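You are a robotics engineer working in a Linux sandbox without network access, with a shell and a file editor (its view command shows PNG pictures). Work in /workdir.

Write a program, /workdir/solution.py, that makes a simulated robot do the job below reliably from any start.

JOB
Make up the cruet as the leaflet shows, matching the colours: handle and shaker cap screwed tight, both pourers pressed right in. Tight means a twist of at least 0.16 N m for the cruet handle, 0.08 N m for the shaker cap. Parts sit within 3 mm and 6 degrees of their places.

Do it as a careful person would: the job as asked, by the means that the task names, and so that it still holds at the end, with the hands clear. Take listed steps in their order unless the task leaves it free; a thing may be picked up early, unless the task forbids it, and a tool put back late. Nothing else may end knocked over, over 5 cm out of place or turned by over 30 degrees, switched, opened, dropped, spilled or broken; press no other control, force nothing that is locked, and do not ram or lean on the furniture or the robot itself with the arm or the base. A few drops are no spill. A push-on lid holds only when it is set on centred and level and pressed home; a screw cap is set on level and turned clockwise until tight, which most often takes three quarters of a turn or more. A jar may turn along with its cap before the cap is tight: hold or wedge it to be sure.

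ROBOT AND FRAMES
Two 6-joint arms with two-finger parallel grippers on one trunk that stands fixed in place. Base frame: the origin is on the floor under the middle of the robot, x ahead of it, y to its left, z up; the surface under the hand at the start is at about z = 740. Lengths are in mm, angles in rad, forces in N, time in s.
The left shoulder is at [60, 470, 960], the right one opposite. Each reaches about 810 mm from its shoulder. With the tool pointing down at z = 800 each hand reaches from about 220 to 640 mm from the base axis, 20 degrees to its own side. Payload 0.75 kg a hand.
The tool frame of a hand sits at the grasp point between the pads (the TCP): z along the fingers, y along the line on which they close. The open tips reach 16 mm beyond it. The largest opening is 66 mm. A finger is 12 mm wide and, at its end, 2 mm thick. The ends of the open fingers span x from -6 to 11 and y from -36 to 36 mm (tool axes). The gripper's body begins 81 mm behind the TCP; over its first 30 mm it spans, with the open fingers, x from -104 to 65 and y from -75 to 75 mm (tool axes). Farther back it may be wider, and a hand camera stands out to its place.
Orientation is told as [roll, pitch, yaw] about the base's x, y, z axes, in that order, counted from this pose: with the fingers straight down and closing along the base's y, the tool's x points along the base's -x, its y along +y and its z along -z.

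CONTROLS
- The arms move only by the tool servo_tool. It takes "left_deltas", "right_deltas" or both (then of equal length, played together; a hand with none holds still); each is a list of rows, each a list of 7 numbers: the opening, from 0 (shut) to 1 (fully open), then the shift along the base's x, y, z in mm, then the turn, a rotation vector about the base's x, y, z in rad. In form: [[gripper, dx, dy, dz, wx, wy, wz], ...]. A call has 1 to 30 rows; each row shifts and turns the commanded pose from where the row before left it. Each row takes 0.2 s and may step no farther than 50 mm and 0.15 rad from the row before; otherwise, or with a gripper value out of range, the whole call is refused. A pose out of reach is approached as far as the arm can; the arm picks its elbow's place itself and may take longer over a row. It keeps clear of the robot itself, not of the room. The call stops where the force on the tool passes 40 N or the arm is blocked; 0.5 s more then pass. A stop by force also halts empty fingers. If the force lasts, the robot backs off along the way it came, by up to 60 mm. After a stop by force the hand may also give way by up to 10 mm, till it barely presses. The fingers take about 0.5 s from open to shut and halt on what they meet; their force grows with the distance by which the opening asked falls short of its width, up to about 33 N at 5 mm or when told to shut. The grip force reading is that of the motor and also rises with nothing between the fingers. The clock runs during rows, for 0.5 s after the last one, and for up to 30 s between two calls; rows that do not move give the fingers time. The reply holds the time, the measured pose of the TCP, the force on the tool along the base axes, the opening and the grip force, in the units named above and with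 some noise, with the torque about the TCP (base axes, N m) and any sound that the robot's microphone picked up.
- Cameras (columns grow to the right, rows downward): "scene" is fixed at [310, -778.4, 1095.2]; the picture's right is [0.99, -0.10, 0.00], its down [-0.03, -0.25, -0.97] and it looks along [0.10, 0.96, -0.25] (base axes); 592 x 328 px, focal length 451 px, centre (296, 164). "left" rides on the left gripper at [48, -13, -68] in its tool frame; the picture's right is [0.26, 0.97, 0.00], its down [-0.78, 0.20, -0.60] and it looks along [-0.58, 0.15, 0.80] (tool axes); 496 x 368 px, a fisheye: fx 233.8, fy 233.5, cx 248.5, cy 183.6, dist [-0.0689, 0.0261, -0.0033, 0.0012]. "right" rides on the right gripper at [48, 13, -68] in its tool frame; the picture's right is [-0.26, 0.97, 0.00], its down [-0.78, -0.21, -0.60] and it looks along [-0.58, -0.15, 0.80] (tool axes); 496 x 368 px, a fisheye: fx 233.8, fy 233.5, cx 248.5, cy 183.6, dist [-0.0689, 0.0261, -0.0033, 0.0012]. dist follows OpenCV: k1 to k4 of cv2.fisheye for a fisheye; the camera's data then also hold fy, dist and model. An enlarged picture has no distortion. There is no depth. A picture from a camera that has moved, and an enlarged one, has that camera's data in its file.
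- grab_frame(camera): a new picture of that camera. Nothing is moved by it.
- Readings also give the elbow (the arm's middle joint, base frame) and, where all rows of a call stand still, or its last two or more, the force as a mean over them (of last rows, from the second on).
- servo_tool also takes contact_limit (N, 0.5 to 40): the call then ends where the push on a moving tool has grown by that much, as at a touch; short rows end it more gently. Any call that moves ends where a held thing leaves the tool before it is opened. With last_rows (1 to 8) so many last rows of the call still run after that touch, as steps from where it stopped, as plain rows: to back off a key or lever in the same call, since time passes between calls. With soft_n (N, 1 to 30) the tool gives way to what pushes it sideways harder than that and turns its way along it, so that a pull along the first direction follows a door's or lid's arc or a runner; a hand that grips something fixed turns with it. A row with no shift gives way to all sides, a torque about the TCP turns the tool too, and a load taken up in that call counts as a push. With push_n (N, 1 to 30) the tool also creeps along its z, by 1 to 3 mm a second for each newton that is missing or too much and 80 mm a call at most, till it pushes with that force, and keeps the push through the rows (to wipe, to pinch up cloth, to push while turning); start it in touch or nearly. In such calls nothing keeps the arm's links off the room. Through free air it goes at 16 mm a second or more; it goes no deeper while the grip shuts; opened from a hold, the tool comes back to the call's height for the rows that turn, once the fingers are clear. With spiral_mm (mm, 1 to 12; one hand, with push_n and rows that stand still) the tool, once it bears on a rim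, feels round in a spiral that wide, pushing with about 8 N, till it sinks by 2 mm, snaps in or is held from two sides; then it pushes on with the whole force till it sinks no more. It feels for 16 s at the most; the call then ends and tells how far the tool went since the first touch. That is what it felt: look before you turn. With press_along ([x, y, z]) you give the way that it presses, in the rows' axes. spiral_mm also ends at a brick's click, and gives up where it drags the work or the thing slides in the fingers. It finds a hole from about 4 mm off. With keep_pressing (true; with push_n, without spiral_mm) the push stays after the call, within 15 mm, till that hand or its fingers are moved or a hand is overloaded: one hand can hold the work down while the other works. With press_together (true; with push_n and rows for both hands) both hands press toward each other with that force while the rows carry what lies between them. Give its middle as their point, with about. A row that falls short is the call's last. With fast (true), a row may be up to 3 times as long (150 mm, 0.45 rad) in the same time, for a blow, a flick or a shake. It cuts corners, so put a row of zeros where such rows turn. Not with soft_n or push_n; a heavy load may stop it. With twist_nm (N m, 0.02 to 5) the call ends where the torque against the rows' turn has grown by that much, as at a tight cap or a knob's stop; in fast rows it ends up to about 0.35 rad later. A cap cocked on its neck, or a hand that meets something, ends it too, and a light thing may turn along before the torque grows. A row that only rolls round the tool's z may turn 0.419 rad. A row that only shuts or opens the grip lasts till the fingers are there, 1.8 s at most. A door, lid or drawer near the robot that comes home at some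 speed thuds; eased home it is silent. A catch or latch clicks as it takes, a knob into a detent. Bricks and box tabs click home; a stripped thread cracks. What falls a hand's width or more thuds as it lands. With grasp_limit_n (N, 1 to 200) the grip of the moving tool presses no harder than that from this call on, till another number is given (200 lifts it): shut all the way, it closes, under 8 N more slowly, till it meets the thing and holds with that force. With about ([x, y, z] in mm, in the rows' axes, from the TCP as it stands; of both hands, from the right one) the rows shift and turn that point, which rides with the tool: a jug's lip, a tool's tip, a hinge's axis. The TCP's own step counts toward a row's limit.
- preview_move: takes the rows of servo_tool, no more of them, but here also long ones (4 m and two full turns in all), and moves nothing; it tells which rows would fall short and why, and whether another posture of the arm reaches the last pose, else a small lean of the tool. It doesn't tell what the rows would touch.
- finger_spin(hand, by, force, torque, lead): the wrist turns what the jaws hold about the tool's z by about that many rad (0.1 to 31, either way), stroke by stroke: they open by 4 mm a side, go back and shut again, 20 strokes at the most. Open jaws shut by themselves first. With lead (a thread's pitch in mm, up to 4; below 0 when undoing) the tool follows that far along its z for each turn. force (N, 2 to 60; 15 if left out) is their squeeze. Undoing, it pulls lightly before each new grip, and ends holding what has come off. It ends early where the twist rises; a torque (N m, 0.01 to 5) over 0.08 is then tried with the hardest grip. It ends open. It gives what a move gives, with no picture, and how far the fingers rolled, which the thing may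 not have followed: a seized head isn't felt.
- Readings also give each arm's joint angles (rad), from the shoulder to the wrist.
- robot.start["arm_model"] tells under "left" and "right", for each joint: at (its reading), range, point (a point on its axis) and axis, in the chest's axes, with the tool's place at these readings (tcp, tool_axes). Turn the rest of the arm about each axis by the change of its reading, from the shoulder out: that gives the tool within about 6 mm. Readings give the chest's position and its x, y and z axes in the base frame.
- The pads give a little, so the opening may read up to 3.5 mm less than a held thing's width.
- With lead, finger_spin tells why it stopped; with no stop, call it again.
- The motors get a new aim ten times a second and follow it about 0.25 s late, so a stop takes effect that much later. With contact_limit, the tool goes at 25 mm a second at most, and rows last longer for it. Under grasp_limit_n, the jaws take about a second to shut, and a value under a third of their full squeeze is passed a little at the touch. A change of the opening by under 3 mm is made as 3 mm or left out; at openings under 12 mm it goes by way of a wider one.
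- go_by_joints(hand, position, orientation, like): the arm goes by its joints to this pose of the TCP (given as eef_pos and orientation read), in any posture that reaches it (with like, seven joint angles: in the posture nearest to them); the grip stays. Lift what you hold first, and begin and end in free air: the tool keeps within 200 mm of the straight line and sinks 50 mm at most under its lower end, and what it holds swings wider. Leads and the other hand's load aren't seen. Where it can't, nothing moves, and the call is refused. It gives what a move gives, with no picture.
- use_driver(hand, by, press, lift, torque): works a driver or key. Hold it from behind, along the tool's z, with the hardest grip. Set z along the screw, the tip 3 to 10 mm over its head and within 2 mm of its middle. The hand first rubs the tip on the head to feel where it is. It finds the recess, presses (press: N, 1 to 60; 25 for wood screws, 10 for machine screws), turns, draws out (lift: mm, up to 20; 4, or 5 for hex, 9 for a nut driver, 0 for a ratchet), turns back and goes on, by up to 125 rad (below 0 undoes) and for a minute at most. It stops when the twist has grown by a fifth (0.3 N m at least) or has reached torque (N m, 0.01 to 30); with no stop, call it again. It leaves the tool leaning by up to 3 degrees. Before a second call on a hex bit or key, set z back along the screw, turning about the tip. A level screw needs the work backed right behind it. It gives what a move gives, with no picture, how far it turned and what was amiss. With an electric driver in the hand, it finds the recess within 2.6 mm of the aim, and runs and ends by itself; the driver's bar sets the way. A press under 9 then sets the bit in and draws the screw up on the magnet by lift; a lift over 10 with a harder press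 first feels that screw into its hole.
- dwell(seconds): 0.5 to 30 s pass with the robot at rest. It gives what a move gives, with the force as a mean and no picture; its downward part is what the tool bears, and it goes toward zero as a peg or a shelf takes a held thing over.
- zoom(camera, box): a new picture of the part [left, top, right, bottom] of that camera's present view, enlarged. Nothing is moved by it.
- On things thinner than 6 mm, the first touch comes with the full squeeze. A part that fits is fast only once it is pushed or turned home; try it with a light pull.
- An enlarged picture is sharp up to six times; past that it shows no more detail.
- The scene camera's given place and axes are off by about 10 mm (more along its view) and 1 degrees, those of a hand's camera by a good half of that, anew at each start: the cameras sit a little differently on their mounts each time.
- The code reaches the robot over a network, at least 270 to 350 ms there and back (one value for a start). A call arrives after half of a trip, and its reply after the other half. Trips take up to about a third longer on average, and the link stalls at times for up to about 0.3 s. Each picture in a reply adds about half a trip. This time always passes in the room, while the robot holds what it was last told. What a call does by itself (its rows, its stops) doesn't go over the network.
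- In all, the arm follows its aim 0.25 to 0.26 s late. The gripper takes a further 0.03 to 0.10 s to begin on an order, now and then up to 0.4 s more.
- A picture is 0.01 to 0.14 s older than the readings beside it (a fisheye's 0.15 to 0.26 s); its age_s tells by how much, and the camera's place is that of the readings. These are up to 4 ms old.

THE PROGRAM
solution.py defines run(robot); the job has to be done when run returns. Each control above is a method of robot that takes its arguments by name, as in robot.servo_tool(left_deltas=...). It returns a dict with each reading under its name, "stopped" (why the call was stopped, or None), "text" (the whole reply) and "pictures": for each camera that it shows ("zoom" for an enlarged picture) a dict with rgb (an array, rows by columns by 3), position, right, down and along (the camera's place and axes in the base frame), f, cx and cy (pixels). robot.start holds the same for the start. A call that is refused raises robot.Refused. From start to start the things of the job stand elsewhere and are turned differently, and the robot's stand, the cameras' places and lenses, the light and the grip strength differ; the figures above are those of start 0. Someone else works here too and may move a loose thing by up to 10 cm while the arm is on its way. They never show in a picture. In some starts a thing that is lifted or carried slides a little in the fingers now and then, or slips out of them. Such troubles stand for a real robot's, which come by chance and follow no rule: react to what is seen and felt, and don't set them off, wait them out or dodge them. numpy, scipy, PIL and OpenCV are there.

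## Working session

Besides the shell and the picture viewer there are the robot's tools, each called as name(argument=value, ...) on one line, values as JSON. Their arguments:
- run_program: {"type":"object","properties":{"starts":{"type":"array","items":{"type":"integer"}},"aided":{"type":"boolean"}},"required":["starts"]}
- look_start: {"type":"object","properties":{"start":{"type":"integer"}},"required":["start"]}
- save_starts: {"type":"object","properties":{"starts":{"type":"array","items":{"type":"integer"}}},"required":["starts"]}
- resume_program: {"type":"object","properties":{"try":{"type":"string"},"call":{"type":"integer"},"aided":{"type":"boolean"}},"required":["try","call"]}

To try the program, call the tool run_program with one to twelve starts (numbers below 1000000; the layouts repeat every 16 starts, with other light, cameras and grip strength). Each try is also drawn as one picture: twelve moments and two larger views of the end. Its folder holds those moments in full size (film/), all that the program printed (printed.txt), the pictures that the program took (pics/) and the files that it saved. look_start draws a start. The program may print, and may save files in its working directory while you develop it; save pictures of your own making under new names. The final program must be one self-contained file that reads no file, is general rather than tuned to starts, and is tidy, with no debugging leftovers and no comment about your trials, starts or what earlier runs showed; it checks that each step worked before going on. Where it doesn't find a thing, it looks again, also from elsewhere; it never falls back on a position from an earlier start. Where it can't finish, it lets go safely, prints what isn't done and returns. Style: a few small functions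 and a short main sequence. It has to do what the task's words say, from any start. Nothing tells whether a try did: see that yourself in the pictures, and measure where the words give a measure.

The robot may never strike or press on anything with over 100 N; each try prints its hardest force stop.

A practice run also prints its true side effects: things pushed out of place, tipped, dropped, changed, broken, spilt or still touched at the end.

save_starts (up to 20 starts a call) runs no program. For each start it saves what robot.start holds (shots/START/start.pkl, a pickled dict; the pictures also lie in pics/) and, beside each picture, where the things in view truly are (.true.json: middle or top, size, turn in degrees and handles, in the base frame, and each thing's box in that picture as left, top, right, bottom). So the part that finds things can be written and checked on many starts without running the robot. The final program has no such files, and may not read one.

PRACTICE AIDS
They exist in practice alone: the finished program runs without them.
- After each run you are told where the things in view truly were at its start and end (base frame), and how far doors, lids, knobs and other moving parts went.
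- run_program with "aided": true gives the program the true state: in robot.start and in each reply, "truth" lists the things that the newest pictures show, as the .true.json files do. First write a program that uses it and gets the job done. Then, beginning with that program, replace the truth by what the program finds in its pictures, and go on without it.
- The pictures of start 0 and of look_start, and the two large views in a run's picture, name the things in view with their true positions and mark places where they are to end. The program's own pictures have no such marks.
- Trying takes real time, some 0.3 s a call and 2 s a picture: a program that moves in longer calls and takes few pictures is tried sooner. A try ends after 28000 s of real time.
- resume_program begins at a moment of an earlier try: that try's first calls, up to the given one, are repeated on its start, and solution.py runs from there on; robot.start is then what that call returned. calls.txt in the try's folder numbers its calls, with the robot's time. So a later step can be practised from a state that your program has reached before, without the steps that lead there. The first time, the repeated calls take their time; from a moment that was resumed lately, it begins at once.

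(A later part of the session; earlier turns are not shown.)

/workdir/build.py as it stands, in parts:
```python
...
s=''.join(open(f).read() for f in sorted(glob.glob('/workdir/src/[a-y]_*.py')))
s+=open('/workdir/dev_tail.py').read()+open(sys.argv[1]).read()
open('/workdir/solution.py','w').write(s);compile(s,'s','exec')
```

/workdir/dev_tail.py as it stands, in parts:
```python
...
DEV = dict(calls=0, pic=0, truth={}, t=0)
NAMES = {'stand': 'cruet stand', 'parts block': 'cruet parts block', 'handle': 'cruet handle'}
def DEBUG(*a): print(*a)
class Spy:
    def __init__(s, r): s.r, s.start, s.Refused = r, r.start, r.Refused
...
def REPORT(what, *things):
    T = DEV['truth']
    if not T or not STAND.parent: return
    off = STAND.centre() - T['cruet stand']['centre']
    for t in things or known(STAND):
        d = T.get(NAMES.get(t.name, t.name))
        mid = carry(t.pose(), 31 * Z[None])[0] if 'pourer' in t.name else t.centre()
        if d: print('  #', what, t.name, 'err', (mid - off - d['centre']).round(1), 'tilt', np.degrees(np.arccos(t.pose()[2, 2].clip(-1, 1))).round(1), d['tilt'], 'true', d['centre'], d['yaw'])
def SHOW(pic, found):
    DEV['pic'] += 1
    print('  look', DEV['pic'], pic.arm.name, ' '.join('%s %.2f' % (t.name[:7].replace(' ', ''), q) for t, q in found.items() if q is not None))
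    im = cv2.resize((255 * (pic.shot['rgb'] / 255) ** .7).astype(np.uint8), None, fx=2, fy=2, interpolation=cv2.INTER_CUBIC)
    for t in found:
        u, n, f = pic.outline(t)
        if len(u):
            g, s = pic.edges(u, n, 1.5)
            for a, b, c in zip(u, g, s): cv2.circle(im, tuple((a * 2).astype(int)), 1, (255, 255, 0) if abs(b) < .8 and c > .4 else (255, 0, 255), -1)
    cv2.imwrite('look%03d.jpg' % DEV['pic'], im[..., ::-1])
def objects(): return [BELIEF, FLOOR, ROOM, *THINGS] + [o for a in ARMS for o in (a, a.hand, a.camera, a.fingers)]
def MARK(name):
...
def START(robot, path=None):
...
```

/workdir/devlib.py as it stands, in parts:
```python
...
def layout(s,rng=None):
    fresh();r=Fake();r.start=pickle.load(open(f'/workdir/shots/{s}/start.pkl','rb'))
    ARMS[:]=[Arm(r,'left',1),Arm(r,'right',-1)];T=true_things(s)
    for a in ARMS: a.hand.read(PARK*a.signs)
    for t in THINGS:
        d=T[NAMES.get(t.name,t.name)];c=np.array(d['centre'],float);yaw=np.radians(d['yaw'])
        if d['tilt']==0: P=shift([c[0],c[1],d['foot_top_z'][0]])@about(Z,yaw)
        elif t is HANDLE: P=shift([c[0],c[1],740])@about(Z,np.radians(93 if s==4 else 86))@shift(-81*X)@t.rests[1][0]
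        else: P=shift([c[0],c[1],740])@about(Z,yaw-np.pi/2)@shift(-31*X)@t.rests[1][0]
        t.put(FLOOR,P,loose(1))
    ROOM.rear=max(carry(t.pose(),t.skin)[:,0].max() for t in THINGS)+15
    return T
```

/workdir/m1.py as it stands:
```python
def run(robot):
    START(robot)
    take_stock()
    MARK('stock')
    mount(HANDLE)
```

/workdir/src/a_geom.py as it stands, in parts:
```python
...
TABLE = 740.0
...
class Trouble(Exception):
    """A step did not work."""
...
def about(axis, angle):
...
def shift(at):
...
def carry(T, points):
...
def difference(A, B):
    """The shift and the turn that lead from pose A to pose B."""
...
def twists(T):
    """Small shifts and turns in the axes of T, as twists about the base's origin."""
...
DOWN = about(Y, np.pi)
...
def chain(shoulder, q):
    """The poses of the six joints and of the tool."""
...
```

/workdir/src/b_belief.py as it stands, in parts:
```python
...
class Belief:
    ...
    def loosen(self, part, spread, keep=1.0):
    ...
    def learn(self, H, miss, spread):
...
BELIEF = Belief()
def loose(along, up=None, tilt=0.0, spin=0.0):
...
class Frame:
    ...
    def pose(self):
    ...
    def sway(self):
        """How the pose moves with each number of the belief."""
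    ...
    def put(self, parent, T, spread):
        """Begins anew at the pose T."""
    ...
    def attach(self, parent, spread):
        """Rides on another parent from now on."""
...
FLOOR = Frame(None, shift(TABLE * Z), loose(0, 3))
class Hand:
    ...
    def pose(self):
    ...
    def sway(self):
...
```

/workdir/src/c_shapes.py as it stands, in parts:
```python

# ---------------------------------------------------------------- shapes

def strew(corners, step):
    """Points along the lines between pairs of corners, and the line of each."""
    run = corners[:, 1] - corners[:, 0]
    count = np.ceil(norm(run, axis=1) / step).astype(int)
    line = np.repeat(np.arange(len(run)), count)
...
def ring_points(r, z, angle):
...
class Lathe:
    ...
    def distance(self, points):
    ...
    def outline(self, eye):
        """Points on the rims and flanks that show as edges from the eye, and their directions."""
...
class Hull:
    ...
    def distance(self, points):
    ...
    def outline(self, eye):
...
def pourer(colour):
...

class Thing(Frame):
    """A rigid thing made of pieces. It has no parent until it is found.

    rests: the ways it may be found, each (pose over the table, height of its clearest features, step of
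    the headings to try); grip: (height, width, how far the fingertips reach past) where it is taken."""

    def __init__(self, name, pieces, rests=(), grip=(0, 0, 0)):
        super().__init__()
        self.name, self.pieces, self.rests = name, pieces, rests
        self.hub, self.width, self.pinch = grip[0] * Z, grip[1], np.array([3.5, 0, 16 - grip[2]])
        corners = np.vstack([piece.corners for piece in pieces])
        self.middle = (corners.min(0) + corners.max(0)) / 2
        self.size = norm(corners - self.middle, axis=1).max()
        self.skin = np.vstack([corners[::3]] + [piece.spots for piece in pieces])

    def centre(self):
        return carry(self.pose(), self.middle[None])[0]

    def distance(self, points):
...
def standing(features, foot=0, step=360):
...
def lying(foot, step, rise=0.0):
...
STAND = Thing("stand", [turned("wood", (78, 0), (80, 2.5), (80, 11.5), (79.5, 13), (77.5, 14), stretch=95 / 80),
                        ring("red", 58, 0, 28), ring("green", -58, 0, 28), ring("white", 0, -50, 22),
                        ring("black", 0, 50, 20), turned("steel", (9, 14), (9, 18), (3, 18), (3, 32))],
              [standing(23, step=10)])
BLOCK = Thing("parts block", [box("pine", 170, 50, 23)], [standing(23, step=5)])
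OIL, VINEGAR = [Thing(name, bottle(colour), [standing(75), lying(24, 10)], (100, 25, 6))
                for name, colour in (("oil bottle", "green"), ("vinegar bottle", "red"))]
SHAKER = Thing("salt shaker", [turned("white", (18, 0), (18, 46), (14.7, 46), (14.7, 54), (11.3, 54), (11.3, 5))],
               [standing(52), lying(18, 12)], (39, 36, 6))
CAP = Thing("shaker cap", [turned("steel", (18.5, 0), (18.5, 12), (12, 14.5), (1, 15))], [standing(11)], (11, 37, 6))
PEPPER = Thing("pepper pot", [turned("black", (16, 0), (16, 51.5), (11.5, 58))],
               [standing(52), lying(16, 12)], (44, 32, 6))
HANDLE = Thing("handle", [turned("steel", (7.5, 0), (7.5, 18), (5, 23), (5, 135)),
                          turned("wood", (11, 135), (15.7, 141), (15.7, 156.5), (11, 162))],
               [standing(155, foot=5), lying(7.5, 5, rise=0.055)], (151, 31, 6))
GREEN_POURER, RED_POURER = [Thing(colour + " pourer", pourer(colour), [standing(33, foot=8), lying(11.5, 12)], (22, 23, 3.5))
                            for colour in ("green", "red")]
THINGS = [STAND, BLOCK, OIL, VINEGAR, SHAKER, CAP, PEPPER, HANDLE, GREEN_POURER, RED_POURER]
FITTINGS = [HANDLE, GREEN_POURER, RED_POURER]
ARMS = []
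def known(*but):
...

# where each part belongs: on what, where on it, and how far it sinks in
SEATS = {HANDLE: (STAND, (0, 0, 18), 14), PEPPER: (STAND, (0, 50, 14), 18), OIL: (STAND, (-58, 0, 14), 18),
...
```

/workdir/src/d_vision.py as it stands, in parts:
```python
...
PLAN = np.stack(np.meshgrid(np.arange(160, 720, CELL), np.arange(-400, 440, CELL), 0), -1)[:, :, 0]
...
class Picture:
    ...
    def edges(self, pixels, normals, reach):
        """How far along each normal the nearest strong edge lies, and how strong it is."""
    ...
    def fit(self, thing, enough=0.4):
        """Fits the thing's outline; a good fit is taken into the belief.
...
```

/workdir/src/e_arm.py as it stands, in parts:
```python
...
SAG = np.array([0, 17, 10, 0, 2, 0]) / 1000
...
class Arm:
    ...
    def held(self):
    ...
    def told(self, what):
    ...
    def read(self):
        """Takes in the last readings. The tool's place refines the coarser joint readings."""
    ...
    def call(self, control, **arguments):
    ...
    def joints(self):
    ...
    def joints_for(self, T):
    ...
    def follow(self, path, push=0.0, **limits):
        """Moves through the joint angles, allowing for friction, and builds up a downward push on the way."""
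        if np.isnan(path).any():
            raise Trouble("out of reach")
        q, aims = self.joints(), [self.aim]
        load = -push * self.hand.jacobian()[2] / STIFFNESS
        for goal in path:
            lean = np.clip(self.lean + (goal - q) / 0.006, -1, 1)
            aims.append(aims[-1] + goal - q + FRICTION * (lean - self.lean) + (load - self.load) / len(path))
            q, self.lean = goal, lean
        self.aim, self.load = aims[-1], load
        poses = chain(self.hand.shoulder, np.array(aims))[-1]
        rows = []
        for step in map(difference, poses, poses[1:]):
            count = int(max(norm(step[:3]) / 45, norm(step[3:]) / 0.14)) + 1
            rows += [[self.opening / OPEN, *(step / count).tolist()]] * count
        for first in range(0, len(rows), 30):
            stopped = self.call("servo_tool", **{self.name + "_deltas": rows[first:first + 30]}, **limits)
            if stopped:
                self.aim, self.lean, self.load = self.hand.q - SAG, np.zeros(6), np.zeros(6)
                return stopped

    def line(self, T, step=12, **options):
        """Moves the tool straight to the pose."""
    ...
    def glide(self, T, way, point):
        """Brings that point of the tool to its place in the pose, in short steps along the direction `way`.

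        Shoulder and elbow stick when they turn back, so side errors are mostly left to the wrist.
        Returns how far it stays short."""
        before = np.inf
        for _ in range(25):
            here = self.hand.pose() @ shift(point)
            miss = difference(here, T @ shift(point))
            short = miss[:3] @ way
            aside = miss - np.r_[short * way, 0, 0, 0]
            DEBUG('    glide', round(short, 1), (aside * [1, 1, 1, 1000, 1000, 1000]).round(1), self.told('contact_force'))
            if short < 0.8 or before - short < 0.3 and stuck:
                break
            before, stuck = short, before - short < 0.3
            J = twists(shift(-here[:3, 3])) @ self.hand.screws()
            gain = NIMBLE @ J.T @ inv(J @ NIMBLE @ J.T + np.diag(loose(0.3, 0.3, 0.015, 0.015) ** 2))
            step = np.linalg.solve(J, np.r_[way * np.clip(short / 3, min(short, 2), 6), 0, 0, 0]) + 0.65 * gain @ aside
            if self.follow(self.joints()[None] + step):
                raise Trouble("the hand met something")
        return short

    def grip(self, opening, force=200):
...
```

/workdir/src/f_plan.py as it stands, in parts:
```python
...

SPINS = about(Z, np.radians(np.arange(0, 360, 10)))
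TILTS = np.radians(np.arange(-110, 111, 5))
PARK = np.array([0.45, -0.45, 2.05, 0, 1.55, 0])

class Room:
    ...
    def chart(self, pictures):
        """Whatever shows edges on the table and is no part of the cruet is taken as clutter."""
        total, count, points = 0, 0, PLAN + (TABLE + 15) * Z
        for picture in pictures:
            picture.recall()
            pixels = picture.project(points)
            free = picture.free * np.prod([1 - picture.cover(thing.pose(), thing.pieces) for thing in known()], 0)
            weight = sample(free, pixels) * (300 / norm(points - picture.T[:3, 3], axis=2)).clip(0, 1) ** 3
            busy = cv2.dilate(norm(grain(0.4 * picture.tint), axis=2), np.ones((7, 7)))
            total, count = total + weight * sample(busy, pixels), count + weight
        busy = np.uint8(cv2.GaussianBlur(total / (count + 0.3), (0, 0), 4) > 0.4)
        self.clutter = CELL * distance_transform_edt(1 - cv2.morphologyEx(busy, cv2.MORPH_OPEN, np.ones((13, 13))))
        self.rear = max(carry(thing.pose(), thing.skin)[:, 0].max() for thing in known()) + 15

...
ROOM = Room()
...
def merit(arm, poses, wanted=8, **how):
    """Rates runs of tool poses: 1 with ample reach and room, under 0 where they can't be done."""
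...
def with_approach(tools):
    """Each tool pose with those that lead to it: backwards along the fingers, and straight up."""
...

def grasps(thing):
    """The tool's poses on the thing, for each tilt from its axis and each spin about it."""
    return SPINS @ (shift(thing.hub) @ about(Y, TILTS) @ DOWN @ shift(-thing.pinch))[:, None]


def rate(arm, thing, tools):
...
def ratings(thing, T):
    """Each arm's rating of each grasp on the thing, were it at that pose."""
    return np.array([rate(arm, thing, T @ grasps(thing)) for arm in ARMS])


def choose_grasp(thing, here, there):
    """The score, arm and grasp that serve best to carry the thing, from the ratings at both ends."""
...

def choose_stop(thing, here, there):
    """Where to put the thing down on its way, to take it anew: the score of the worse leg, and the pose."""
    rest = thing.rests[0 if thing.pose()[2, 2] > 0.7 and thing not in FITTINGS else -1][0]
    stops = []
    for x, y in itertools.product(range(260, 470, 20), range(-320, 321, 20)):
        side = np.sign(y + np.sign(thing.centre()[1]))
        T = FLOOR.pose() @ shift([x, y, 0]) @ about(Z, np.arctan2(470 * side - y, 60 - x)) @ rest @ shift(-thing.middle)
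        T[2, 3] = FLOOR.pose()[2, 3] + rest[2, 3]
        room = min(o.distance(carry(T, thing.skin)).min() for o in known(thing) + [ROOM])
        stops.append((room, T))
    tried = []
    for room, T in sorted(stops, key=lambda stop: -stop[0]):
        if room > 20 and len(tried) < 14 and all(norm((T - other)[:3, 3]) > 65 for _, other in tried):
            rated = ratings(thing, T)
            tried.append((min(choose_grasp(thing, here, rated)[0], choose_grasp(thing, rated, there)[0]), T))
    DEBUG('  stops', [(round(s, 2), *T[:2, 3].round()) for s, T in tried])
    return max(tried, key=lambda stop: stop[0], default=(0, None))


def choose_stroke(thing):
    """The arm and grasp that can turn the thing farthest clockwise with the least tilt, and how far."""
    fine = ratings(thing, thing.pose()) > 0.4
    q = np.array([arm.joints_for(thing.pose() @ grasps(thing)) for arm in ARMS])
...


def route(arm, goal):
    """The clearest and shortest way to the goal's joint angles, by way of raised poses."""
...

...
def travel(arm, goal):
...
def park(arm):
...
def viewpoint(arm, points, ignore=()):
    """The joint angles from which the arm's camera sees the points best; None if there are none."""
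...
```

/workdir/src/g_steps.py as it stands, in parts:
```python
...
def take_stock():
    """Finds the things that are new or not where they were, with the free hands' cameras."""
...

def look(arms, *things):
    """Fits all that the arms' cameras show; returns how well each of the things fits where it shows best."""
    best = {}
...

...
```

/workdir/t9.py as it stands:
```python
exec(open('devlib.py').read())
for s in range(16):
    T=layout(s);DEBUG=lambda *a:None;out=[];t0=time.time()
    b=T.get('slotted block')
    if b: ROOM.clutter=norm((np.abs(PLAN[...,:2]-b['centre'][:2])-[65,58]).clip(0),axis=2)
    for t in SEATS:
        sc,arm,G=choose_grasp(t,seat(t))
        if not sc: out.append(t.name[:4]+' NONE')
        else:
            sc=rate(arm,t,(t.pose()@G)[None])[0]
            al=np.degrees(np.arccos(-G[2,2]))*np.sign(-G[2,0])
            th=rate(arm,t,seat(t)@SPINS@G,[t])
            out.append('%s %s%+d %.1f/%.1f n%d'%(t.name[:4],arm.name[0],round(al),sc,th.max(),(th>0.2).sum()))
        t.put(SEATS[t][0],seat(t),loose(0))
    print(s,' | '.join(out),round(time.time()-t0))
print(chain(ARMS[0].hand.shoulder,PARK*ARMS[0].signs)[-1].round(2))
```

```bash
cd /workdir; python3 - <<'E'
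def sub(f,a,b):
    s=open(f).read(); assert s.count(a)==1,(f,a,s.count(a)); open(f,'w').write(s.replace(a,b))
sub('src/f_plan.py',''' @ rest @ shift(-thing.middle)
        T[2, 3] = FLOOR.pose()[2, 3] + rest[2, 3]
''',''' @ rest
''')
s=open('src/c_shapes.py').read()
a=s.index('# where each part belongs')
s=s[:a]+'''# where each part belongs: on what, where on it, how far it sinks in, and how much of that takes a turn or a push
SEATS = {HANDLE: (STAND, (0, 0, 18), 14, 5), PEPPER: (STAND, (0, 50, 14), 18, 0),
         OIL: (STAND, (-58, 0, 14), 18, 0), VINEGAR: (STAND, (58, 0, 14), 18, 0),
         GREEN_POURER: (OIL, (0, 0, 91), 15, 8), RED_POURER: (VINEGAR, (0, 0, 91), 15, 8),
         SHAKER: (STAND, (0, -50, 14), 18, 0), CAP: (SHAKER, (0, 0, 43), 11, 5)}


def seat(thing):
    base, at = SEATS[thing][:2]
    return base.pose() @ shift(at)
'''
open('src/c_shapes.py','w').write(s)
f='src/e_arm.py'
sub(f,'''        self.aim, self.load = aims[-1], load
        poses = chain(self.hand.shoulder, np.array(aims))[-1]
        rows = []
''','''        self.load = load
        return self.send(aims[1:], **limits)

    def relax(self):
        """Takes off the push that has built up against what the tool touches."""
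        self.lean, self.load = np.zeros(6), np.zeros(6)
        self.send(np.linspace(self.aim, self.hand.q - SAG, 4)[1:])

    def send(self, aims, **limits):
        poses, self.aim, rows = chain(self.hand.shoulder, np.vstack([self.aim, aims]))[-1], aims[-1], []
''')
sub(f,"""            DEBUG('    glide', round(short, 1), (aside * [1, 1, 1, 1000, 1000, 1000]).round(1), self.told('contact_force'))
""","""            TRACE('    glide', round(short, 1), (aside * [1, 1, 1, 1000, 1000, 1000]).round(1), self.told('contact_force'))
""")
s=open('src/g_steps.py').read()
a=s.index('def look(')
s=s[:a]+'''def unsettle(thing, scale=1):
    """Allows for the thing having shifted: in the fingers, on the table or in its seat."""
    if thing.parent is FLOOR:
        spread = loose(1.5, 0, 0, 1 / thing.size)
    elif thing.parent in THINGS:
        spread = loose(0.5, 0.7, 0.005)
        unsettle(thing.parent, scale)
    else:
        spread = np.array([1.5, 0.2, 1.5, 0.015, 0.04, 0.015])
    BELIEF.loosen(thing.part, scale * spread)


def look(arms, *things):
    """Fits the things, and then all else nearby, to new pictures from these arms."""
    pictures = [arm.picture() for arm in arms]
    for thing in things:
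        for scale in (1, 3, 6):
            unsettle(thing, scale)
            found = [picture.fit(thing) or 0 for picture in pictures]
            NOTE(thing, scale, found)
            if max(found) > 0.4:
                break
        else:
            SHOW(pictures, things)
            raise Trouble(f"the {thing.name} isn't where it was")
    for picture, thing in itertools.product(pictures, known(*things)):
        if norm(thing.centre() - picture.T[:3, 3]) < 300:
            picture.fit(thing)
    SHOW(pictures, things)


def watch(arm, T, ignore=()):
    """Brings the other hand's camera to bear on the place T; returns the arms that see it."""
    other = arm.other()
    points = carry(T, ring_points(8, np.repeat([2, 15], 6), np.arange(12) * np.pi / 3))
    q = viewpoint(other, points, ignore)
    if q is None:
        return [arm]
    travel(other, q)
    return [arm, other]


# ---------------------------------------------------------------- handling

def approach(arm, thing, grasp):
    """Brings the open fingers round the thing, checking on the way that it is still there."""
    arm.grip(thing.width + 14)
    travel(arm, arm.joints_for(thing.pose() @ grasp @ shift(-45 * Z)))
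    look([arm], thing)
    arm.line(thing.pose() @ grasp @ shift(-22 * Z))
    look([arm], thing)
    T = thing.pose() @ grasp
    arm.glide(T, T[:3, 2], thing.pinch)
    REPORT('at', thing)


def clasp(arm, thing):
    arm.grip(0)
    DEBUG('  gap', arm.gap, arm.told('grip_force'), arm.told('contact_force'))
    if not -5 < arm.gap - thing.width < 2:
        raise Trouble(f"missed the {thing.name}")


def unclasp(arm, thing):
    arm.relax()
    arm.grip(thing.width + 14)
    arm.line(arm.hand.pose() @ shift(-45 * Z))


def pick(arm, thing, grasp):
    """Grips the thing, which centres it between the fingers, and lifts it."""
    DEBUG(' pick', thing.name, arm.name, 'tilt', np.degrees(np.arccos(-grasp[2, 2])).round() * np.sign(-grasp[2, 0]))
    park(arm.other())
    approach(arm, thing, grasp)
    clasp(arm, thing)
    thing.attach(arm.hand, np.array([0.7, 2, 0.7, 0.02, 0.02, 0.02]))
    tool, hub = arm.hand.pose(), carry(thing.pose(), thing.hub[None])[0]
    H = tool[:3, 1] @ twists(shift(-hub))[:3] @ (thing.sway() - arm.hand.sway())
    DEBUG('  off centre', (tool[:3, 1] @ (hub - tool[:3, 3])).round(1))
    BELIEF.learn(H[None], [tool[:3, 1] @ (tool[:3, 3] - hub)], [0.4])
    if arm.line(shift(40 * Z) @ arm.hand.pose()):
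        raise Trouble(f"can't lift the {thing.name}")
    if BLOCK.distance(hub - np.outer(np.arange(0, 160, 10), Z)).min() < 0:
        unsettle(BLOCK, 3)
    look([arm], thing)
    REPORT('lifted', thing)


def place(arm, base, spot, depth=0, proud=0):
    """Lowers the held thing onto that spot of the base, turned as suits the arm, and lets go when it is down."""
    def over(height):
        return shift(height * Z) @ base.pose() @ spot @ inv(thing.pose()) @ arm.hand.pose()

    thing, involved = arm.held(), [base] if base in THINGS else []
    scores = rate(arm, thing, base.pose() @ spot @ SPINS @ inv(thing.pose()) @ arm.hand.pose())
    spot = spot @ SPINS[np.argmax(scores + 0.2 * sum(np.roll(scores, k) for k in (-2, -1, 1, 2)))]
    DEBUG('  spin', scores.max().round(2))
    travel(arm, arm.joints_for(over(depth + 30)))
    arms = watch(arm, shift(depth * Z) @ base.pose() @ spot, [thing, base])
    for _ in range(4):
        look(arms, *involved, thing)
        arm.line(over(depth + 12))
        look(arms, *involved, thing)
        REPORT('over', thing)
        arm.glide(over(0), -Z, (inv(arm.hand.pose()) @ thing.pose())[:3, 3])
        look(arms, *involved, thing)
        miss = difference(base.pose() @ spot, thing.pose())
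        DEBUG('  down', (miss * [1, 1, 1, 57, 57, 57]).round(1), arm.told('contact_force'))
        REPORT('down', thing)
        if miss[2] < proud + 2.5 and norm(miss[:2]) < 3:
            MARK('down ' + thing.name)
            thing.put(base, shift(np.clip(miss[2], 0, proud) * Z) @ base.pose() @ spot, loose(1, 0.5, 0.01))
            unclasp(arm, thing)
            look(arms, thing)
            REPORT('released', thing)
            return
        arm.relax()
        arm.line(shift((depth + 20 - miss[2]) * Z) @ arm.hand.pose())
    raise Trouble(f"the {thing.name} doesn't go down")


def fetch(thing):
    """Picks the thing up so that it can be seated, if need be after setting it down somewhere handier."""
    there = ratings(thing, seat(thing))
    here = ratings(thing, thing.pose())
    score, arm, grasp = choose_grasp(thing, here, there)
    DEBUG(' fetch', thing.name, score.round(2))
    if score < 1.8:
        better, stop = choose_stop(thing, here, there)
        if better > score + 0.2:
            _, arm, grasp = choose_grasp(thing, here, ratings(thing, stop))
            pick(arm, thing, grasp)
            place(arm, FLOOR, inv(FLOOR.pose()) @ stop)
            park(arm)
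            score, arm, grasp = choose_grasp(thing, ratings(thing, thing.pose()), there)
    if not score:
        raise Trouble(f"no hand can bring the {thing.name} to its place")
    pick(arm, thing, grasp)


def twist(arm, thing, angle, push, pace=0.1, **limits):
    """Turns the gripped thing clockwise while pressing it down; tells whether that was stopped."""
    arm.follow(arm.joints()[None], push=push)
    tool = arm.hand.pose()
    axis = shift(carry(tool, thing.pinch[None])[0])
    turns = about(Z, -np.linspace(0, angle, int(angle / pace) + 2)[1:])
    return arm.follow(arm.joints_for(axis @ turns @ inv(axis) @ tool), push=push, **limits)


def screw_handle():
    for _ in range(12):
        arm, grasp, angle = choose_stroke(HANDLE)
        park(arm.other())
        approach(arm, HANDLE, grasp)
        clasp(arm, HANDLE)
        tight = twist(arm, HANDLE, angle - 0.35, 10, twist_nm=0.2)
        DEBUG('  twisted', arm.told('contact_force'), arm.told('ft_torque'))
        if tight:
            twist(arm, HANDLE, 0.35, 12, pace=0.04)
            arm.call("dwell", seconds=1)
            DEBUG('  wound', arm.told('contact_force'), arm.told('ft_torque'))
        unclasp(arm, HANDLE)
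        if tight:
            look([arm], HANDLE)
            DEBUG('  seat', difference(seat(HANDLE), HANDLE.pose())[:3].round(1))
            REPORT('tight', HANDLE)
            return
    raise Trouble("the handle doesn't get tight")


def mount(thing):
    base, at, depth, proud = SEATS[thing]
    for arm in ARMS:
        park(arm)
    fetch(thing)
    place(next(arm for arm in ARMS if arm.held()), base, shift(at), depth, proud)
    MARK('mounted ' + thing.name)
'''
open('src/g_steps.py','w').write(s)
f='dev_tail.py'
s=open(f).read()
a=s.index('def SHOW');b=s.index('def objects')
s=s[:a]+'''NOTES = []
def TRACE(*a): open('trace.txt', 'a').write(' '.join(map(str, (DEV['calls'],) + a)) + '\\n')
def NOTE(t, scale, found): NOTES.append('%s%s %s' % (t.name[:7].replace(' ', ''), '' if scale == 1 else '*%d' % scale, '/'.join('%.2f' % q for q in found)))
def SHOW(pics, things):
    print('  look', DEV['calls'], ' '.join(NOTES)); NOTES.clear()
    for k, pic in enumerate(pics):
        im = cv2.resize((255 * (pic.shot['rgb'] / 255) ** .7).astype(np.uint8), None, fx=2, fy=2, interpolation=cv2.INTER_CUBIC)
        for t in things:
            u, n, f = pic.outline(t)
            if len(u):
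                g, s = pic.edges(u, n, 1.5)
                for a, b, c in zip(u, g, s): cv2.circle(im, tuple((a * 2).astype(int)), 1, (255, 255, 0) if abs(b) < .8 and c > .4 else (255, 0, 255), -1)
        cv2.imwrite('look%03d_%d.jpg' % (DEV['calls'], k), im[..., ::-1])
'''+s[b:]
s=s.replace("""        if d: print('  #', what, t.name, 'err', (mid - off - d['centre']).round(1), 'tilt', np.degrees(np.arccos(t.pose()[2, 2].clip(-1, 1))).round(1), d['tilt'], 'true', d['centre'], d['yaw'])""",
"""        if d: print('  #', what, t.name[:7], 'err', (mid - off - d['centre']).round(1), 'tilt', np.degrees(np.arccos(t.pose()[2, 2].clip(-1, 1))).round(1), d['tilt'], 'true', *np.int32(d['centre']), 'yaw', int(d['yaw']))""")
open(f,'w').write(s)
s=open('devlib.py').read().replace("def DEBUG(*a): print(*a)","def DEBUG(*a): print(*a)\ndef TRACE(*a): pass")
open('devlib.py','w').write(s)
open('t9.py','w').write('''exec(open('devlib.py').read())
for s in map(int,sys.argv[1:]) if sys.argv[1:] else range(16):
    T=layout(s);DEBUG=lambda *a:None;out=[];t0=time.time()
    b=T.get('slotted block')
    if b: ROOM.clutter=norm((np.abs(PLAN[...,:2]-b['centre'][:2])-[65,58]).clip(0),axis=2)
    def tilt(G): return round(np.degrees(np.arccos(-G[2,2]))*np.sign(-G[2,0]))
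    for t in SEATS:
        here,there=ratings(t,t.pose()),ratings(t,seat(t))
        sc,arm,G=choose_grasp(t,here,there)
        o='%s %s%+d %.1f'%(t.name[:4],arm.name[0],tilt(G),sc)
        if sc<1.8:
            t1=time.time();b,S=choose_stop(t,here,there)
            o+=' [stop %.1f %s %ds]'%(b,S[:2,3].round() if b else '',time.time()-t1)
        t.put(SEATS[t][0],seat(t),loose(0))
        if t in FITTINGS+[CAP]:
            arm,G,a=choose_stroke(t);o+=' (%s%+d %d)'%(arm.name[0],tilt(G),np.degrees(a))
        out.append(o)
    print(s,' | '.join(out),round(time.time()-t0),flush=True)
''')
open('m1.py','w').write('''def run(robot):
    START(robot)
    take_stock()
    MARK('stock')
    for thing in SEATS:
        mount(thing)
        if thing is HANDLE: screw_handle(); MARK('screwed')
''')
E
timeout 550 python3 t9.py
```

```text
0 hand l+40 2.8 (l+25 119) | pepp r-60 2.5 | oil  l+0 3.2 | vine r+10 3.1 | gree l-60 2.5 (l+10 100) | red  r+105 1.4 [stop 1.7 [ 380. -320.] 1s] (r+15 80) | salt l-20 3.0 | shak l+15 3.0 (l+15 80) 8
1 hand l-20 3.0 (l+0 270) | pepp r-35 2.7 | oil  l+0 3.2 | vine r+5 3.1 | gree l-65 2.5 (l+20 140) | red  l-55 2.6 (r+15 119) | salt l-20 3.0 | shak l+15 3.0 (l+15 80) 7
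2 hand l+25 2.9 (l+0 270) | pepp r+30 2.9 | oil  l+0 3.2 | vine r+0 3.2 | gree l-90 2.3 (l+20 140) | red  r-35 2.8 (r+20 140) | salt l-20 3.0 | shak l+15 3.0 (l+15 80) 7
3 hand l+20 3.0 (l+0 270) | pepp r+35 2.8 | oil  l+0 3.2 | vine r+0 3.2 | gree l+110 0.0 [stop 0.0  2s] (l+20 140) | red  r+105 1.9 (r+20 140) | salt l-20 3.0 | shak l+15 3.0 (l+15 80) 10
4 hand l+80 2.3 (l+20 119) | pepp r+50 2.5 | oil  l+0 3.2 | vine r-5 3.1 | gree l-35 2.7 (l+15 119) | red  l+110 0.0 [stop 0.0  1s] (r+15 90) | salt l-20 3.0 | shak l+15 3.0 (l+15 80) 9
5 hand l+25 2.9 (l+0 270) | pepp r+55 2.6 | oil  l+0 3.2 | vine r+10 3.1 | gree l-10 3.1 (l+20 140) | red  r-40 2.8 (l+0 59) | salt l-20 3.0 | shak l+15 3.0 (l+15 80) 7
6 hand l-30 2.8 (l+0 270) | pepp l+35 2.8 | oil  l+0 3.2 | vine r+20 3.0 | gree l-35 2.8 (l+20 140) | red  l+110 0.0 [stop 0.0  2s] (r+30 100) | salt l-20 3.0 | shak l+15 3.0 (l+15 80) 9
7 hand l-20 3.0 (l+0 270) | pepp l+40 2.7 | oil  l+0 3.2 | vine r+0 3.2 | gree l+105 1.2 [stop 1.2 [260. -20.] 1s] (l+20 140) | red  r-90 2.2 (r+15 119) | salt l-20 3.0 | shak l+15 3.0 (l+15 80) 9
8 hand l+40 2.8 (l+25 119) | pepp l+40 2.4 | oil  l+0 3.2 | vine r+10 3.1 | gree l-25 2.7 (l+10 100) | red  r-35 2.4 (r+20 100) | salt l-20 3.0 | shak l+15 3.0 (l+15 80) 6
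9 hand r+35 2.8 (r+5 170) | pepp r+30 2.9 | oil  l+0 3.2 | vine r+0 3.2 | gree l+95 2.1 (l+20 140) | red  r+80 2.4 (r+20 140) | salt l-20 3.0 | shak l+15 3.0 (l+15 80) 6
10 hand l+25 2.9 (l+20 119) | pepp l+45 2.4 | oil  l+0 3.2 | vine r-5 3.1 | gree l-10 3.1 (l+15 119) | red  r-70 2.2 (r+15 90) | salt l-20 3.0 | shak l+15 3.0 (l+15 80) 6
11 hand l+30 2.9 (l+0 270) | pepp l-15 3.0 | oil  l+0 3.2 | vine r+10 3.1 | gree l-15 2.9 (l+20 140) | red  r+75 2.3 (r+15 110) | salt l-20 3.0 | shak l+15 3.0 (l+15 80) 8
12 hand r-30 2.9 (l+5 170) | pepp l+40 2.6 | oil  l-10 3.1 | vine r-15 3.0 | gree l+100 1.6 [stop 2.0 [400. 320.] 1s] (l+15 119) | red  r-75 2.4 (l-10 20) | salt l+110 0.0 [stop 2.5 [ 300. -180.] 5s] | shak r+40 1.9 (r+15 80) 14
13 hand l-10 3.1 (l+0 270) | pepp l+25 2.9 | oil  l+0 3.2 | vine r-15 3.0 | gree l+80 2.4 (l+20 140) | red  l-15 2.9 (l-10 100) | salt l-20 3.0 | shak l+15 3.0 (l+15 80) 7
14 hand l-55 2.2 (l+0 270) | pepp l-15 3.0 | oil  l+0 3.2 | vine r-15 3.0 | gree l+0 3.2 (l+20 140) | red  r-35 2.4 (l-5 80) | salt l-20 3.0 | shak l+15 3.0 (l+15 80) 7
15 hand l+40 2.8 (l+20 130) | pepp r+65 2.3 | oil  l+10 3.1 | vine r+10 3.1 | gree l+65 2.5 (l+20 140) | red  l+110 0.0 [stop 0.0  2s] (r+15 80) | salt l-20 3.0 | shak l+15 3.0 (l+15 80) 8
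```

```bash
cd /workdir; python3 - <<'E'
def sub(f,a,b):
    s=open(f).read(); assert s.count(a)==1,(f,a,s.count(a)); open(f,'w').write(s.replace(a,b))
f='src/f_plan.py'
sub(f,"np.arange(-110, 111, 5)","np.arange(-150, 151, 5)")
sub(f,'''    return np.array([rate(arm, thing, T @ grasps(thing)) for arm in ARMS])
''','''    fine = (np.abs(TILTS) < 1.95) | (thing.size < 45)
    return np.array([rate(arm, thing, T @ grasps(thing)) for arm in ARMS]) * fine[:, None]
''')
s=open(f).read()
a=s.index('def choose_stop');b=s.index('def choose_stroke')
s=s[:a]+'''def free_spots(thing):
    """Places on the table with the most room about them, well apart."""
    points = PLAN[::8, ::8].reshape(-1, 3) + (TABLE + 10) * Z
    points = points[(points[:, 0] > 260) & (points[:, 0] < 470) & (np.abs(points[:, 1]) < 330)]
    room, spots = np.min([o.distance(points) for o in known(thing) + [ROOM]], 0), []
    for k in np.argsort(-room):
        if room[k] > 45 and all(norm(points[k, :2] - spot) > 70 for spot in spots):
            spots.append(points[k, :2])
    return spots[:10]


def choose_stop(thing, here, there):
    """Where to put the thing down on its way, to take it anew: the score of the two legs, and the pose."""
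    upright = thing.pose()[2, 2] > 0.7 and thing not in FITTINGS
    rest, stops = thing.rests[0 if upright else -1][0], [(0, None)]
    for (x, y), heading in itertools.product(free_spots(thing), [0] if upright else np.arange(6) * np.pi / 3):
        T = FLOOR.pose() @ shift([x, y, 0]) @ about(Z, heading) @ rest
        if min(o.distance(carry(T, thing.skin)).min() for o in known(thing) + [ROOM]) > 15:
            rated = ratings(thing, T)
            first, second = choose_grasp(thing, here, rated)[0], choose_grasp(thing, rated, there)[0]
            stops.append((min(first + 0.6, second) if first else 0, T))
    return max(stops, key=lambda stop: stop[0])


'''+s[b:]
open(f,'w').write(s)
sub('t9.py',"S[:2,3].round() if b","(S[:2,3].round(),S[:2,2].round(1),tilt(choose_grasp(t,here,ratings(t,S))[2])) if b")
E
timeout 550 python3 t9.py 0 3 4 6 7 12 15 | tr '|' '\n' | grep stop
```

```text
 red  r+105 1.4 [stop 2.5 (array([ 352., -320.]), array([0.5, 0.9]), -120) 8s] (r+15 80) 
 gree l+150 0.0 [stop 0.0  8s] (l+20 140) 
 red  l+150 0.0 [stop 0.0  8s] (r+15 90) 
 red  l+150 0.0 [stop 0.0  8s] (r+30 100) 
 gree l+105 1.2 [stop 1.8 (array([448., 320.]), array([1., 0.]), 105) 7s] (l+20 140) 
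 gree l+100 1.6 [stop 2.6 (array([400., 320.]), array([1., 0.]), -110) 8s] (l+15 119) 
 salt l+150 0.0 [stop 2.9 (array([ 304., -176.]), array([0., 0.]), 40) 3s] 
 red  l+150 0.0 [stop 0.0  7s] (r+15 80) 
```

```bash
cd /workdir; cat > t11.py <<'E'
exec(open('devlib.py').read())
for s,n in ((3,8),(4,9),(6,9),(15,9),(7,8)):
    T=layout(s);t=THINGS[n];b=T.get('slotted block')
    if b: ROOM.clutter=norm((np.abs(PLAN[...,:2]-b['centre'][:2])-[65,58]).clip(0),axis=2)
    for o in SEATS:
        if o is t: break
        o.put(SEATS[o][0],seat(o),loose(0))
    here,there=ratings(t,t.pose()),ratings(t,seat(t))
    print(s,t.name,t.centre().round(),t.pose()[:3,2].round(2),'block',BLOCK.centre().round(),'stand',STAND.centre().round(),'rear',round(ROOM.rear),'burner',b and b['centre'])
    for k in (0,1):
        print('  here ',k,[(int(round(np.degrees(a))),round(float(v),1)) for a,v in zip(TILTS,here[k].max(1)) if v>0])
        print('  there',k,[(int(round(np.degrees(a))),round(float(v),1)) for a,v in zip(TILTS[::2],there[k].max(1)[::2]) if v>0])
    print('  spots',np.array(free_spots(t)).tolist())
E
python3 t11.py
```

```text
3 green pourer [517. 175. 752.] [1.   0.09 0.  ] block [522.  74. 752.] stand [353.  10. 756.] rear 583 burner [533.0, -292.0, 751.0]
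  here  0 []
  there 0 [(-100, 1.0), (-90, 1.0), (-80, 1.0), (-70, 1.0), (-60, 1.0), (-50, 1.0), (-40, 1.0), (-30, 1.0), (-20, 1.0), (-10, 1.0), (0, 1.0), (10, 1.0), (20, 1.0), (30, 1.0), (40, 1.0), (50, 1.0), (60, 1.0), (70, 1.0), (80, 1.0), (90, 1.0)]
  here  1 []
  there 1 [(-70, 1.0), (-60, 1.0), (-50, 1.0), (-40, 1.0), (-30, 0.5), (-20, 0.4), (10, 0.5), (20, 1.0), (30, 0.9), (40, 1.0), (50, 1.0)]
  spots [[336.0, -288.0], [448.0, 320.0], [320.0, -208.0], [448.0, 240.0], [400.0, -176.0], [464.0, -144.0], [272.0, -320.0], [272.0, -144.0], [272.0, 320.0], [400.0, -320.0]]
4 red pourer [630. -94. 752.] [-0.99 -0.14  0.  ] block [599.   1. 752.] stand [440.  23. 756.] rear 669 burner [583.0, -292.0, 751.0]
  here  0 []
  there 0 [(-80, 1.0), (-70, 1.0), (-60, 1.0), (-50, 1.0), (-40, 0.6), (-30, 0.1), (-20, 0.4), (20, 0.5), (30, 0.9), (40, 0.6), (50, 1.0), (60, 1.0), (70, 1.0), (80, 1.0)]
  here  1 []
  there 1 [(-100, 1.0), (-90, 1.0), (-80, 1.0), (-70, 1.0), (-60, 1.0), (-50, 1.0), (-40, 1.0), (-30, 1.0), (-20, 1.0), (-10, 1.0), (10, 1.0), (20, 1.0), (30, 1.0), (40, 1.0), (50, 1.0), (60, 1.0), (70, 1.0), (80, 1.0), (90, 1.0)]
  spots [[464.0, 320.0], [352.0, -320.0], [352.0, -224.0], [384.0, 320.0], [320.0, -160.0], [464.0, 240.0], [416.0, -192.0], [304.0, 320.0], [416.0, -288.0], [288.0, -272.0]]
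6 red pourer [556.   8. 752.] [ 0.36 -0.93  0.  ] block [593.  75. 752.] stand [448.  75. 756.] rear 657 burner [583.0, -242.0, 751.0]
  here  0 []
  there 0 [(-80, 1.0), (-70, 1.0), (-60, 1.0), (-50, 1.0), (-40, 1.0), (-30, 0.9), (-20, 0.4), (-10, 0.6), (10, 0.9), (20, 1.0), (30, 1.0), (40, 1.0), (50, 1.0), (60, 1.0), (70, 1.0), (80, 1.0)]
  here  1 []
  there 1 [(-100, 1.0), (-90, 1.0), (-80, 1.0), (-70, 1.0), (-60, 1.0), (-50, 1.0), (-40, 1.0), (-30, 1.0), (-20, 1.0), (20, 1.0), (30, 1.0), (40, 1.0), (50, 1.0), (60, 1.0), (70, 1.0), (80, 1.0), (90, 1.0)]
  spots [[352.0, -240.0], [352.0, -320.0], [352.0, -160.0], [320.0, -96.0], [416.0, -208.0], [416.0, -288.0], [416.0, -128.0], [288.0, -288.0], [288.0, -192.0], [288.0, 320.0]]
15 red pourer [618. -76. 752.] [-0.97  0.26  0.  ] block [593.  22. 752.] stand [442.  29. 756.] rear 657 burner None
  here  0 []
  there 0 [(-80, 1.0), (-70, 1.0), (-60, 1.0), (-50, 1.0), (-40, 0.6), (-20, 0.4), (20, 0.7), (30, 0.9), (40, 0.6), (50, 1.0), (60, 1.0), (70, 1.0), (80, 1.0)]
  here  1 []
  there 1 [(-100, 1.0), (-90, 1.0), (-80, 1.0), (-70, 1.0), (-60, 1.0), (-50, 1.0), (-40, 1.0), (-30, 1.0), (-20, 1.0), (-10, 1.0), (10, 1.0), (20, 1.0), (30, 1.0), (40, 1.0), (50, 1.0), (60, 1.0), (70, 1.0), (80, 1.0), (90, 1.0)]
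  spots [[464.0, 320.0], [304.0, -320.0], [384.0, -320.0], [464.0, -320.0], [304.0, -208.0], [400.0, -208.0], [320.0, 288.0], [304.0, -112.0], [464.0, -176.0], [384.0, 320.0]]
7 green pourer [497. 124. 752.] [0.53 0.85 0.  ] block [544.  75. 752.] stand [384.  32. 756.] rear 589 burner [533.0, -292.0, 751.0]
  here  0 [(-105, 0.1), (-100, 0.0)]
  there 0 [(-100, 1.0), (-90, 1.0), (-80, 1.0), (-70, 1.0), (-60, 1.0), (-50, 1.0), (-40, 1.0), (-30, 1.0), (-20, 1.0), (-10, 1.0), (0, 1.0), (10, 1.0), (20, 1.0), (30, 1.0), (40, 1.0), (50, 1.0), (60, 1.0), (70, 1.0), (80, 1.0), (90, 1.0)]
  here  1 []
  there 1 [(-80, 0.9), (-70, 1.0), (-60, 0.9), (-50, 0.8), (-40, 0.3), (20, 0.3), (30, 0.9), (40, 0.1), (50, 0.8), (60, 0.9)]
  spots [[336.0, -208.0], [336.0, -288.0], [448.0, 320.0], [304.0, -144.0], [464.0, 240.0], [416.0, -160.0], [272.0, -320.0], [272.0, 320.0], [272.0, -240.0], [400.0, -320.0]]
```

```bash
cd /workdir; python3 - <<'E'
def sub(f,a,b,n=1):
    s=open(f).read(); assert s.count(a)==n,(f,a,s.count(a)); open(f,'w').write(s.replace(a,b))
f='src/c_shapes.py'
sub(f,'''    the headings to try); grip: (height, width, how far the fingertips reach past) where it is taken."""

    def __init__(self, name, pieces, rests=(), grip=(0, 0, 0)):
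        super().__init__()
        self.name, self.pieces, self.rests = name, pieces, rests
        self.hub, self.width, self.pinch = grip[0] * Z, grip[1], np.array([3.5, 0, 16 - grip[2]])
''','''    the headings to try); grips: where it may be taken, the first being the one to seat it by."""

    def __init__(self, name, pieces, rests=(), *grips):
        super().__init__()
        self.name, self.pieces, self.rests, self.grips = name, pieces, rests, [Grip(*grip) for grip in grips]
        self.hub = grips[0][0] * Z if grips else self.hub
''')
sub(f,'''class Thing(Frame):''','''class Grip:
    """A waist of a thing: its height and width, how far the fingertips reach past it, how wide they open."""

    def __init__(self, height, width, past, spare):
        self.waist, self.width, self.opening = height * Z, width, width + spare
        self.pinch = np.array([3.5, 0, 16 - past])
        self.tools = SPINS @ (shift(self.waist) @ about(Y, TILTS) @ DOWN @ shift(-self.pinch))[:, None]


class Thing(Frame):''')
sub(f,'(100, 25, 6)','(100, 25, 6, 14)');sub(f,'(39, 36, 6)','(39, 36, 6, 14)');sub(f,'(11, 37, 6)','(11, 37, 6, 14)')
sub(f,'(44, 32, 6)','(44, 32, 6, 14)');sub(f,'(151, 31, 6)','(151, 31, 6, 14)')
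sub(f,'''[Thing(colour + " pourer", pourer(colour), [standing(33, foot=8), lying(11.5, 12)], (22, 23, 3.5))
                            for colour in ("green", "red")]''','''[Thing(colour + " pourer", pourer(colour), [standing(33, foot=8), lying(11.5, 12)],
                                  (22, 23, 3.5, 11), (7, 14, 4, 9), (37, 7, 4, 9)) for colour in ("green", "red")]''')
f='src/f_plan.py'
sub(f,'''SPINS = about(Z, np.radians(np.arange(0, 360, 10)))
TILTS = np.radians(np.arange(-150, 151, 5))
''','')
sub('src/c_shapes.py','''# ---------------------------------------------------------------- shapes
''','''# ---------------------------------------------------------------- shapes

SPINS = about(Z, np.radians(np.arange(0, 360, 10)))  # grasps differ by their spin about a thing's axis
TILTS = np.radians(np.arange(-150, 151, 5))  # and by their tilt from it

''')
s=open(f).read()
a=s.index('def grasps(');b=s.index('def free_spots')
s=s[:a]+'''def rate(arm, thing, grip, tools):
    return merit(arm, with_approach(tools), gap=grip.opening, close=[BLOCK, SEATS[thing][0]], ignore=[thing])


def ratings(thing, grip, T):
    """Each arm's rating of each tilt and spin of the grip, were the thing at that pose."""
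    fine = (np.abs(TILTS) < 1.95) | (thing.size < 45)
    return np.array([rate(arm, thing, grip, T @ grip.tools) for arm in ARMS]) * fine[:, None]


def choose_grasp(grip, here, there):
    """The score, arm and tool pose on the thing that serve best to carry it, from the ratings at both ends."""
    there = there.max(2, keepdims=True)
    worst = np.minimum(here, there)
    score = np.where(worst > 0, 2 + worst + 0.1 * (here + there) - 0.6 * np.abs(TILTS)[:, None], 0)
    best = np.unravel_index(score.argmax(), score.shape)
    return score[best], ARMS[best[0]], grip.tools[best[1:]]


'''+s[b:]
a=s.index('def choose_stop(');b=s.index('def route')
s=s[:a]+'''def choose_stop(thing, there):
    """Where to put the thing down on its way, to take it anew: score, pose, and the arm, grip and tool pose to get it there."""
    upright = thing.pose()[2, 2] > 0.7 and thing not in FITTINGS
    rest, main, stops = thing.rests[0 if upright else -1][0], thing.grips[0], []
    for (x, y), heading in itertools.product(free_spots(thing), [0] if upright else np.arange(6) * np.pi / 3):
        T = FLOOR.pose() @ shift([x, y, 0]) @ about(Z, heading) @ rest
        if min(o.distance(carry(T, thing.skin)).min() for o in known(thing) + [ROOM]) > 15:
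            stops.append((choose_grasp(main, ratings(thing, main, T), there)[0], T))
    plans = [(0, None, None, None, None)]
    for grip in thing.grips:
        here = ratings(thing, grip, thing.pose())
        for second, T in sorted(stops, key=lambda stop: -stop[0])[:20 * (here.max() > 0)]:
            first, arm, tool = choose_grasp(grip, here, ratings(thing, grip, T))
            plans.append((first * second / 2.2, T, arm, grip, tool))
    return max(plans, key=lambda plan: plan[0])


def choose_stroke(thing):
    """The arm and tool pose that can turn the thing farthest clockwise with the least tilt, and how far."""
    grip = thing.grips[0]
    fine = ratings(thing, grip, thing.pose()) > 0.4
    q = np.array([arm.joints_for(thing.pose() @ grip.tools) for arm in ARMS])
    onward = fine & np.roll(fine, 1, 2) & (np.abs(q - np.roll(q, 1, 2)).max(3) < 0.45)
    length = np.cumprod([np.roll(onward, k, 2) for k in range(27)], 0).sum(0)
    score = np.log(length + 0.01) - 1.5 * np.abs(TILTS)[:, None]
    best = np.unravel_index(score.argmax(), score.shape)
    DEBUG('  stroke', ARMS[best[0]].name, np.degrees(TILTS[best[1]]).round(), best[2] * 10, length[best] * 10)
    return ARMS[best[0]], grip.tools[best[1:]], np.radians(10 * length[best])


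'''+s[b:]
s=s.replace(".max() for thing in known()) + 15",".max() for thing in known()) + 25")
open(f,'w').write(s)
sub('devlib.py',"for t in THINGS)+15","for t in THINGS)+25")
s=open('t9.py').read()
a=s.index("        here,there=");b=s.index("        t.put(")
s=s[:a]+'''        g=t.grips[0];here,there=ratings(t,g,t.pose()),ratings(t,g,seat(t))
        sc,arm,G=choose_grasp(g,here,there)
        o='%s %s%+d %.1f'%(t.name[:4],arm.name[0],tilt(G),sc)
        if sc<2:
            t1=time.time();b,S,arm,g2,G=choose_stop(t,there)
            o+=' [stop %.1f %s %ds]'%(b,(s,S[:2,3].round(),S[:2,2].round(1),arm.name,g2.width,tilt(G),rate(arm,t,g2,(t.pose()@G)[None]).round(2),choose_grasp(g,ratings(t,g,S),there)[0].round(1)) if b else '',time.time()-t1)
'''+s[b:]
open('t9.py','w').write(s)
E
timeout 550 python3 t9.py 0 3 4 6 7 12 15 | tr '|' '\n' | grep stop
```

```text
 red  r+100 1.5 [stop 2.6 (0, array([ 352., -320.]), array([ 0.5, -0.9]), 'right', 14, -105, array([0.93]), np.float64(2.8)) 18s] (r+25 110) 
 gree l+150 0.0 [stop 3.0 (3, array([448., 320.]), array([-0.5,  0.9]), 'left', 7, 85, array([1.]), np.float64(2.8)) 14s] (l+25 160) 
 red  r-90 1.9 [stop 2.8 (3, array([ 400., -176.]), array([-0.5, -0.9]), 'right', 14, -95, array([1.]), np.float64(2.8)) 16s] (r+20 140) 
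 red  l+150 0.0 [stop 2.7 (4, array([ 352., -320.]), array([ 0.5, -0.9]), 'right', 14, 55, array([0.52]), np.float64(2.8)) 14s] (r+15 90) 
 red  l+150 0.0 [stop 2.0 (6, array([ 352., -240.]), array([ 0.5, -0.9]), 'right', 14, 75, array([0.24]), np.float64(2.8)) 13s] (r+25 90) 
 gree l+100 1.4 [stop 3.2 (7, array([464., 304.]), array([-0.5,  0.9]), 'left', 14, -65, array([1.]), np.float64(2.8)) 18s] (l+25 160) 
 gree l+100 1.6 [stop 2.7 (12, array([400., 320.]), array([0.5, 0.9]), 'left', 14, 105, array([1.]), np.float64(2.8)) 19s] (l+15 119) 
 salt l+150 0.0 [stop 3.4 (12, array([ 304., -176.]), array([0., 0.]), 'left', 36, 40, array([1.]), np.float64(2.9)) 7s] 
 shak r+40 1.9 [stop 3.0 (12, array([ 304., -176.]), array([0., 0.]), 'left', 37, 40, array([1.]), np.float64(3.0)) 5s] (r+15 80) 40
 red  l+150 0.0 [stop 2.3 (15, array([ 304., -320.]), array([1., 0.]), 'right', 14, -60, array([0.3]), np.float64(2.8)) 15s] (r+15 80) 
```

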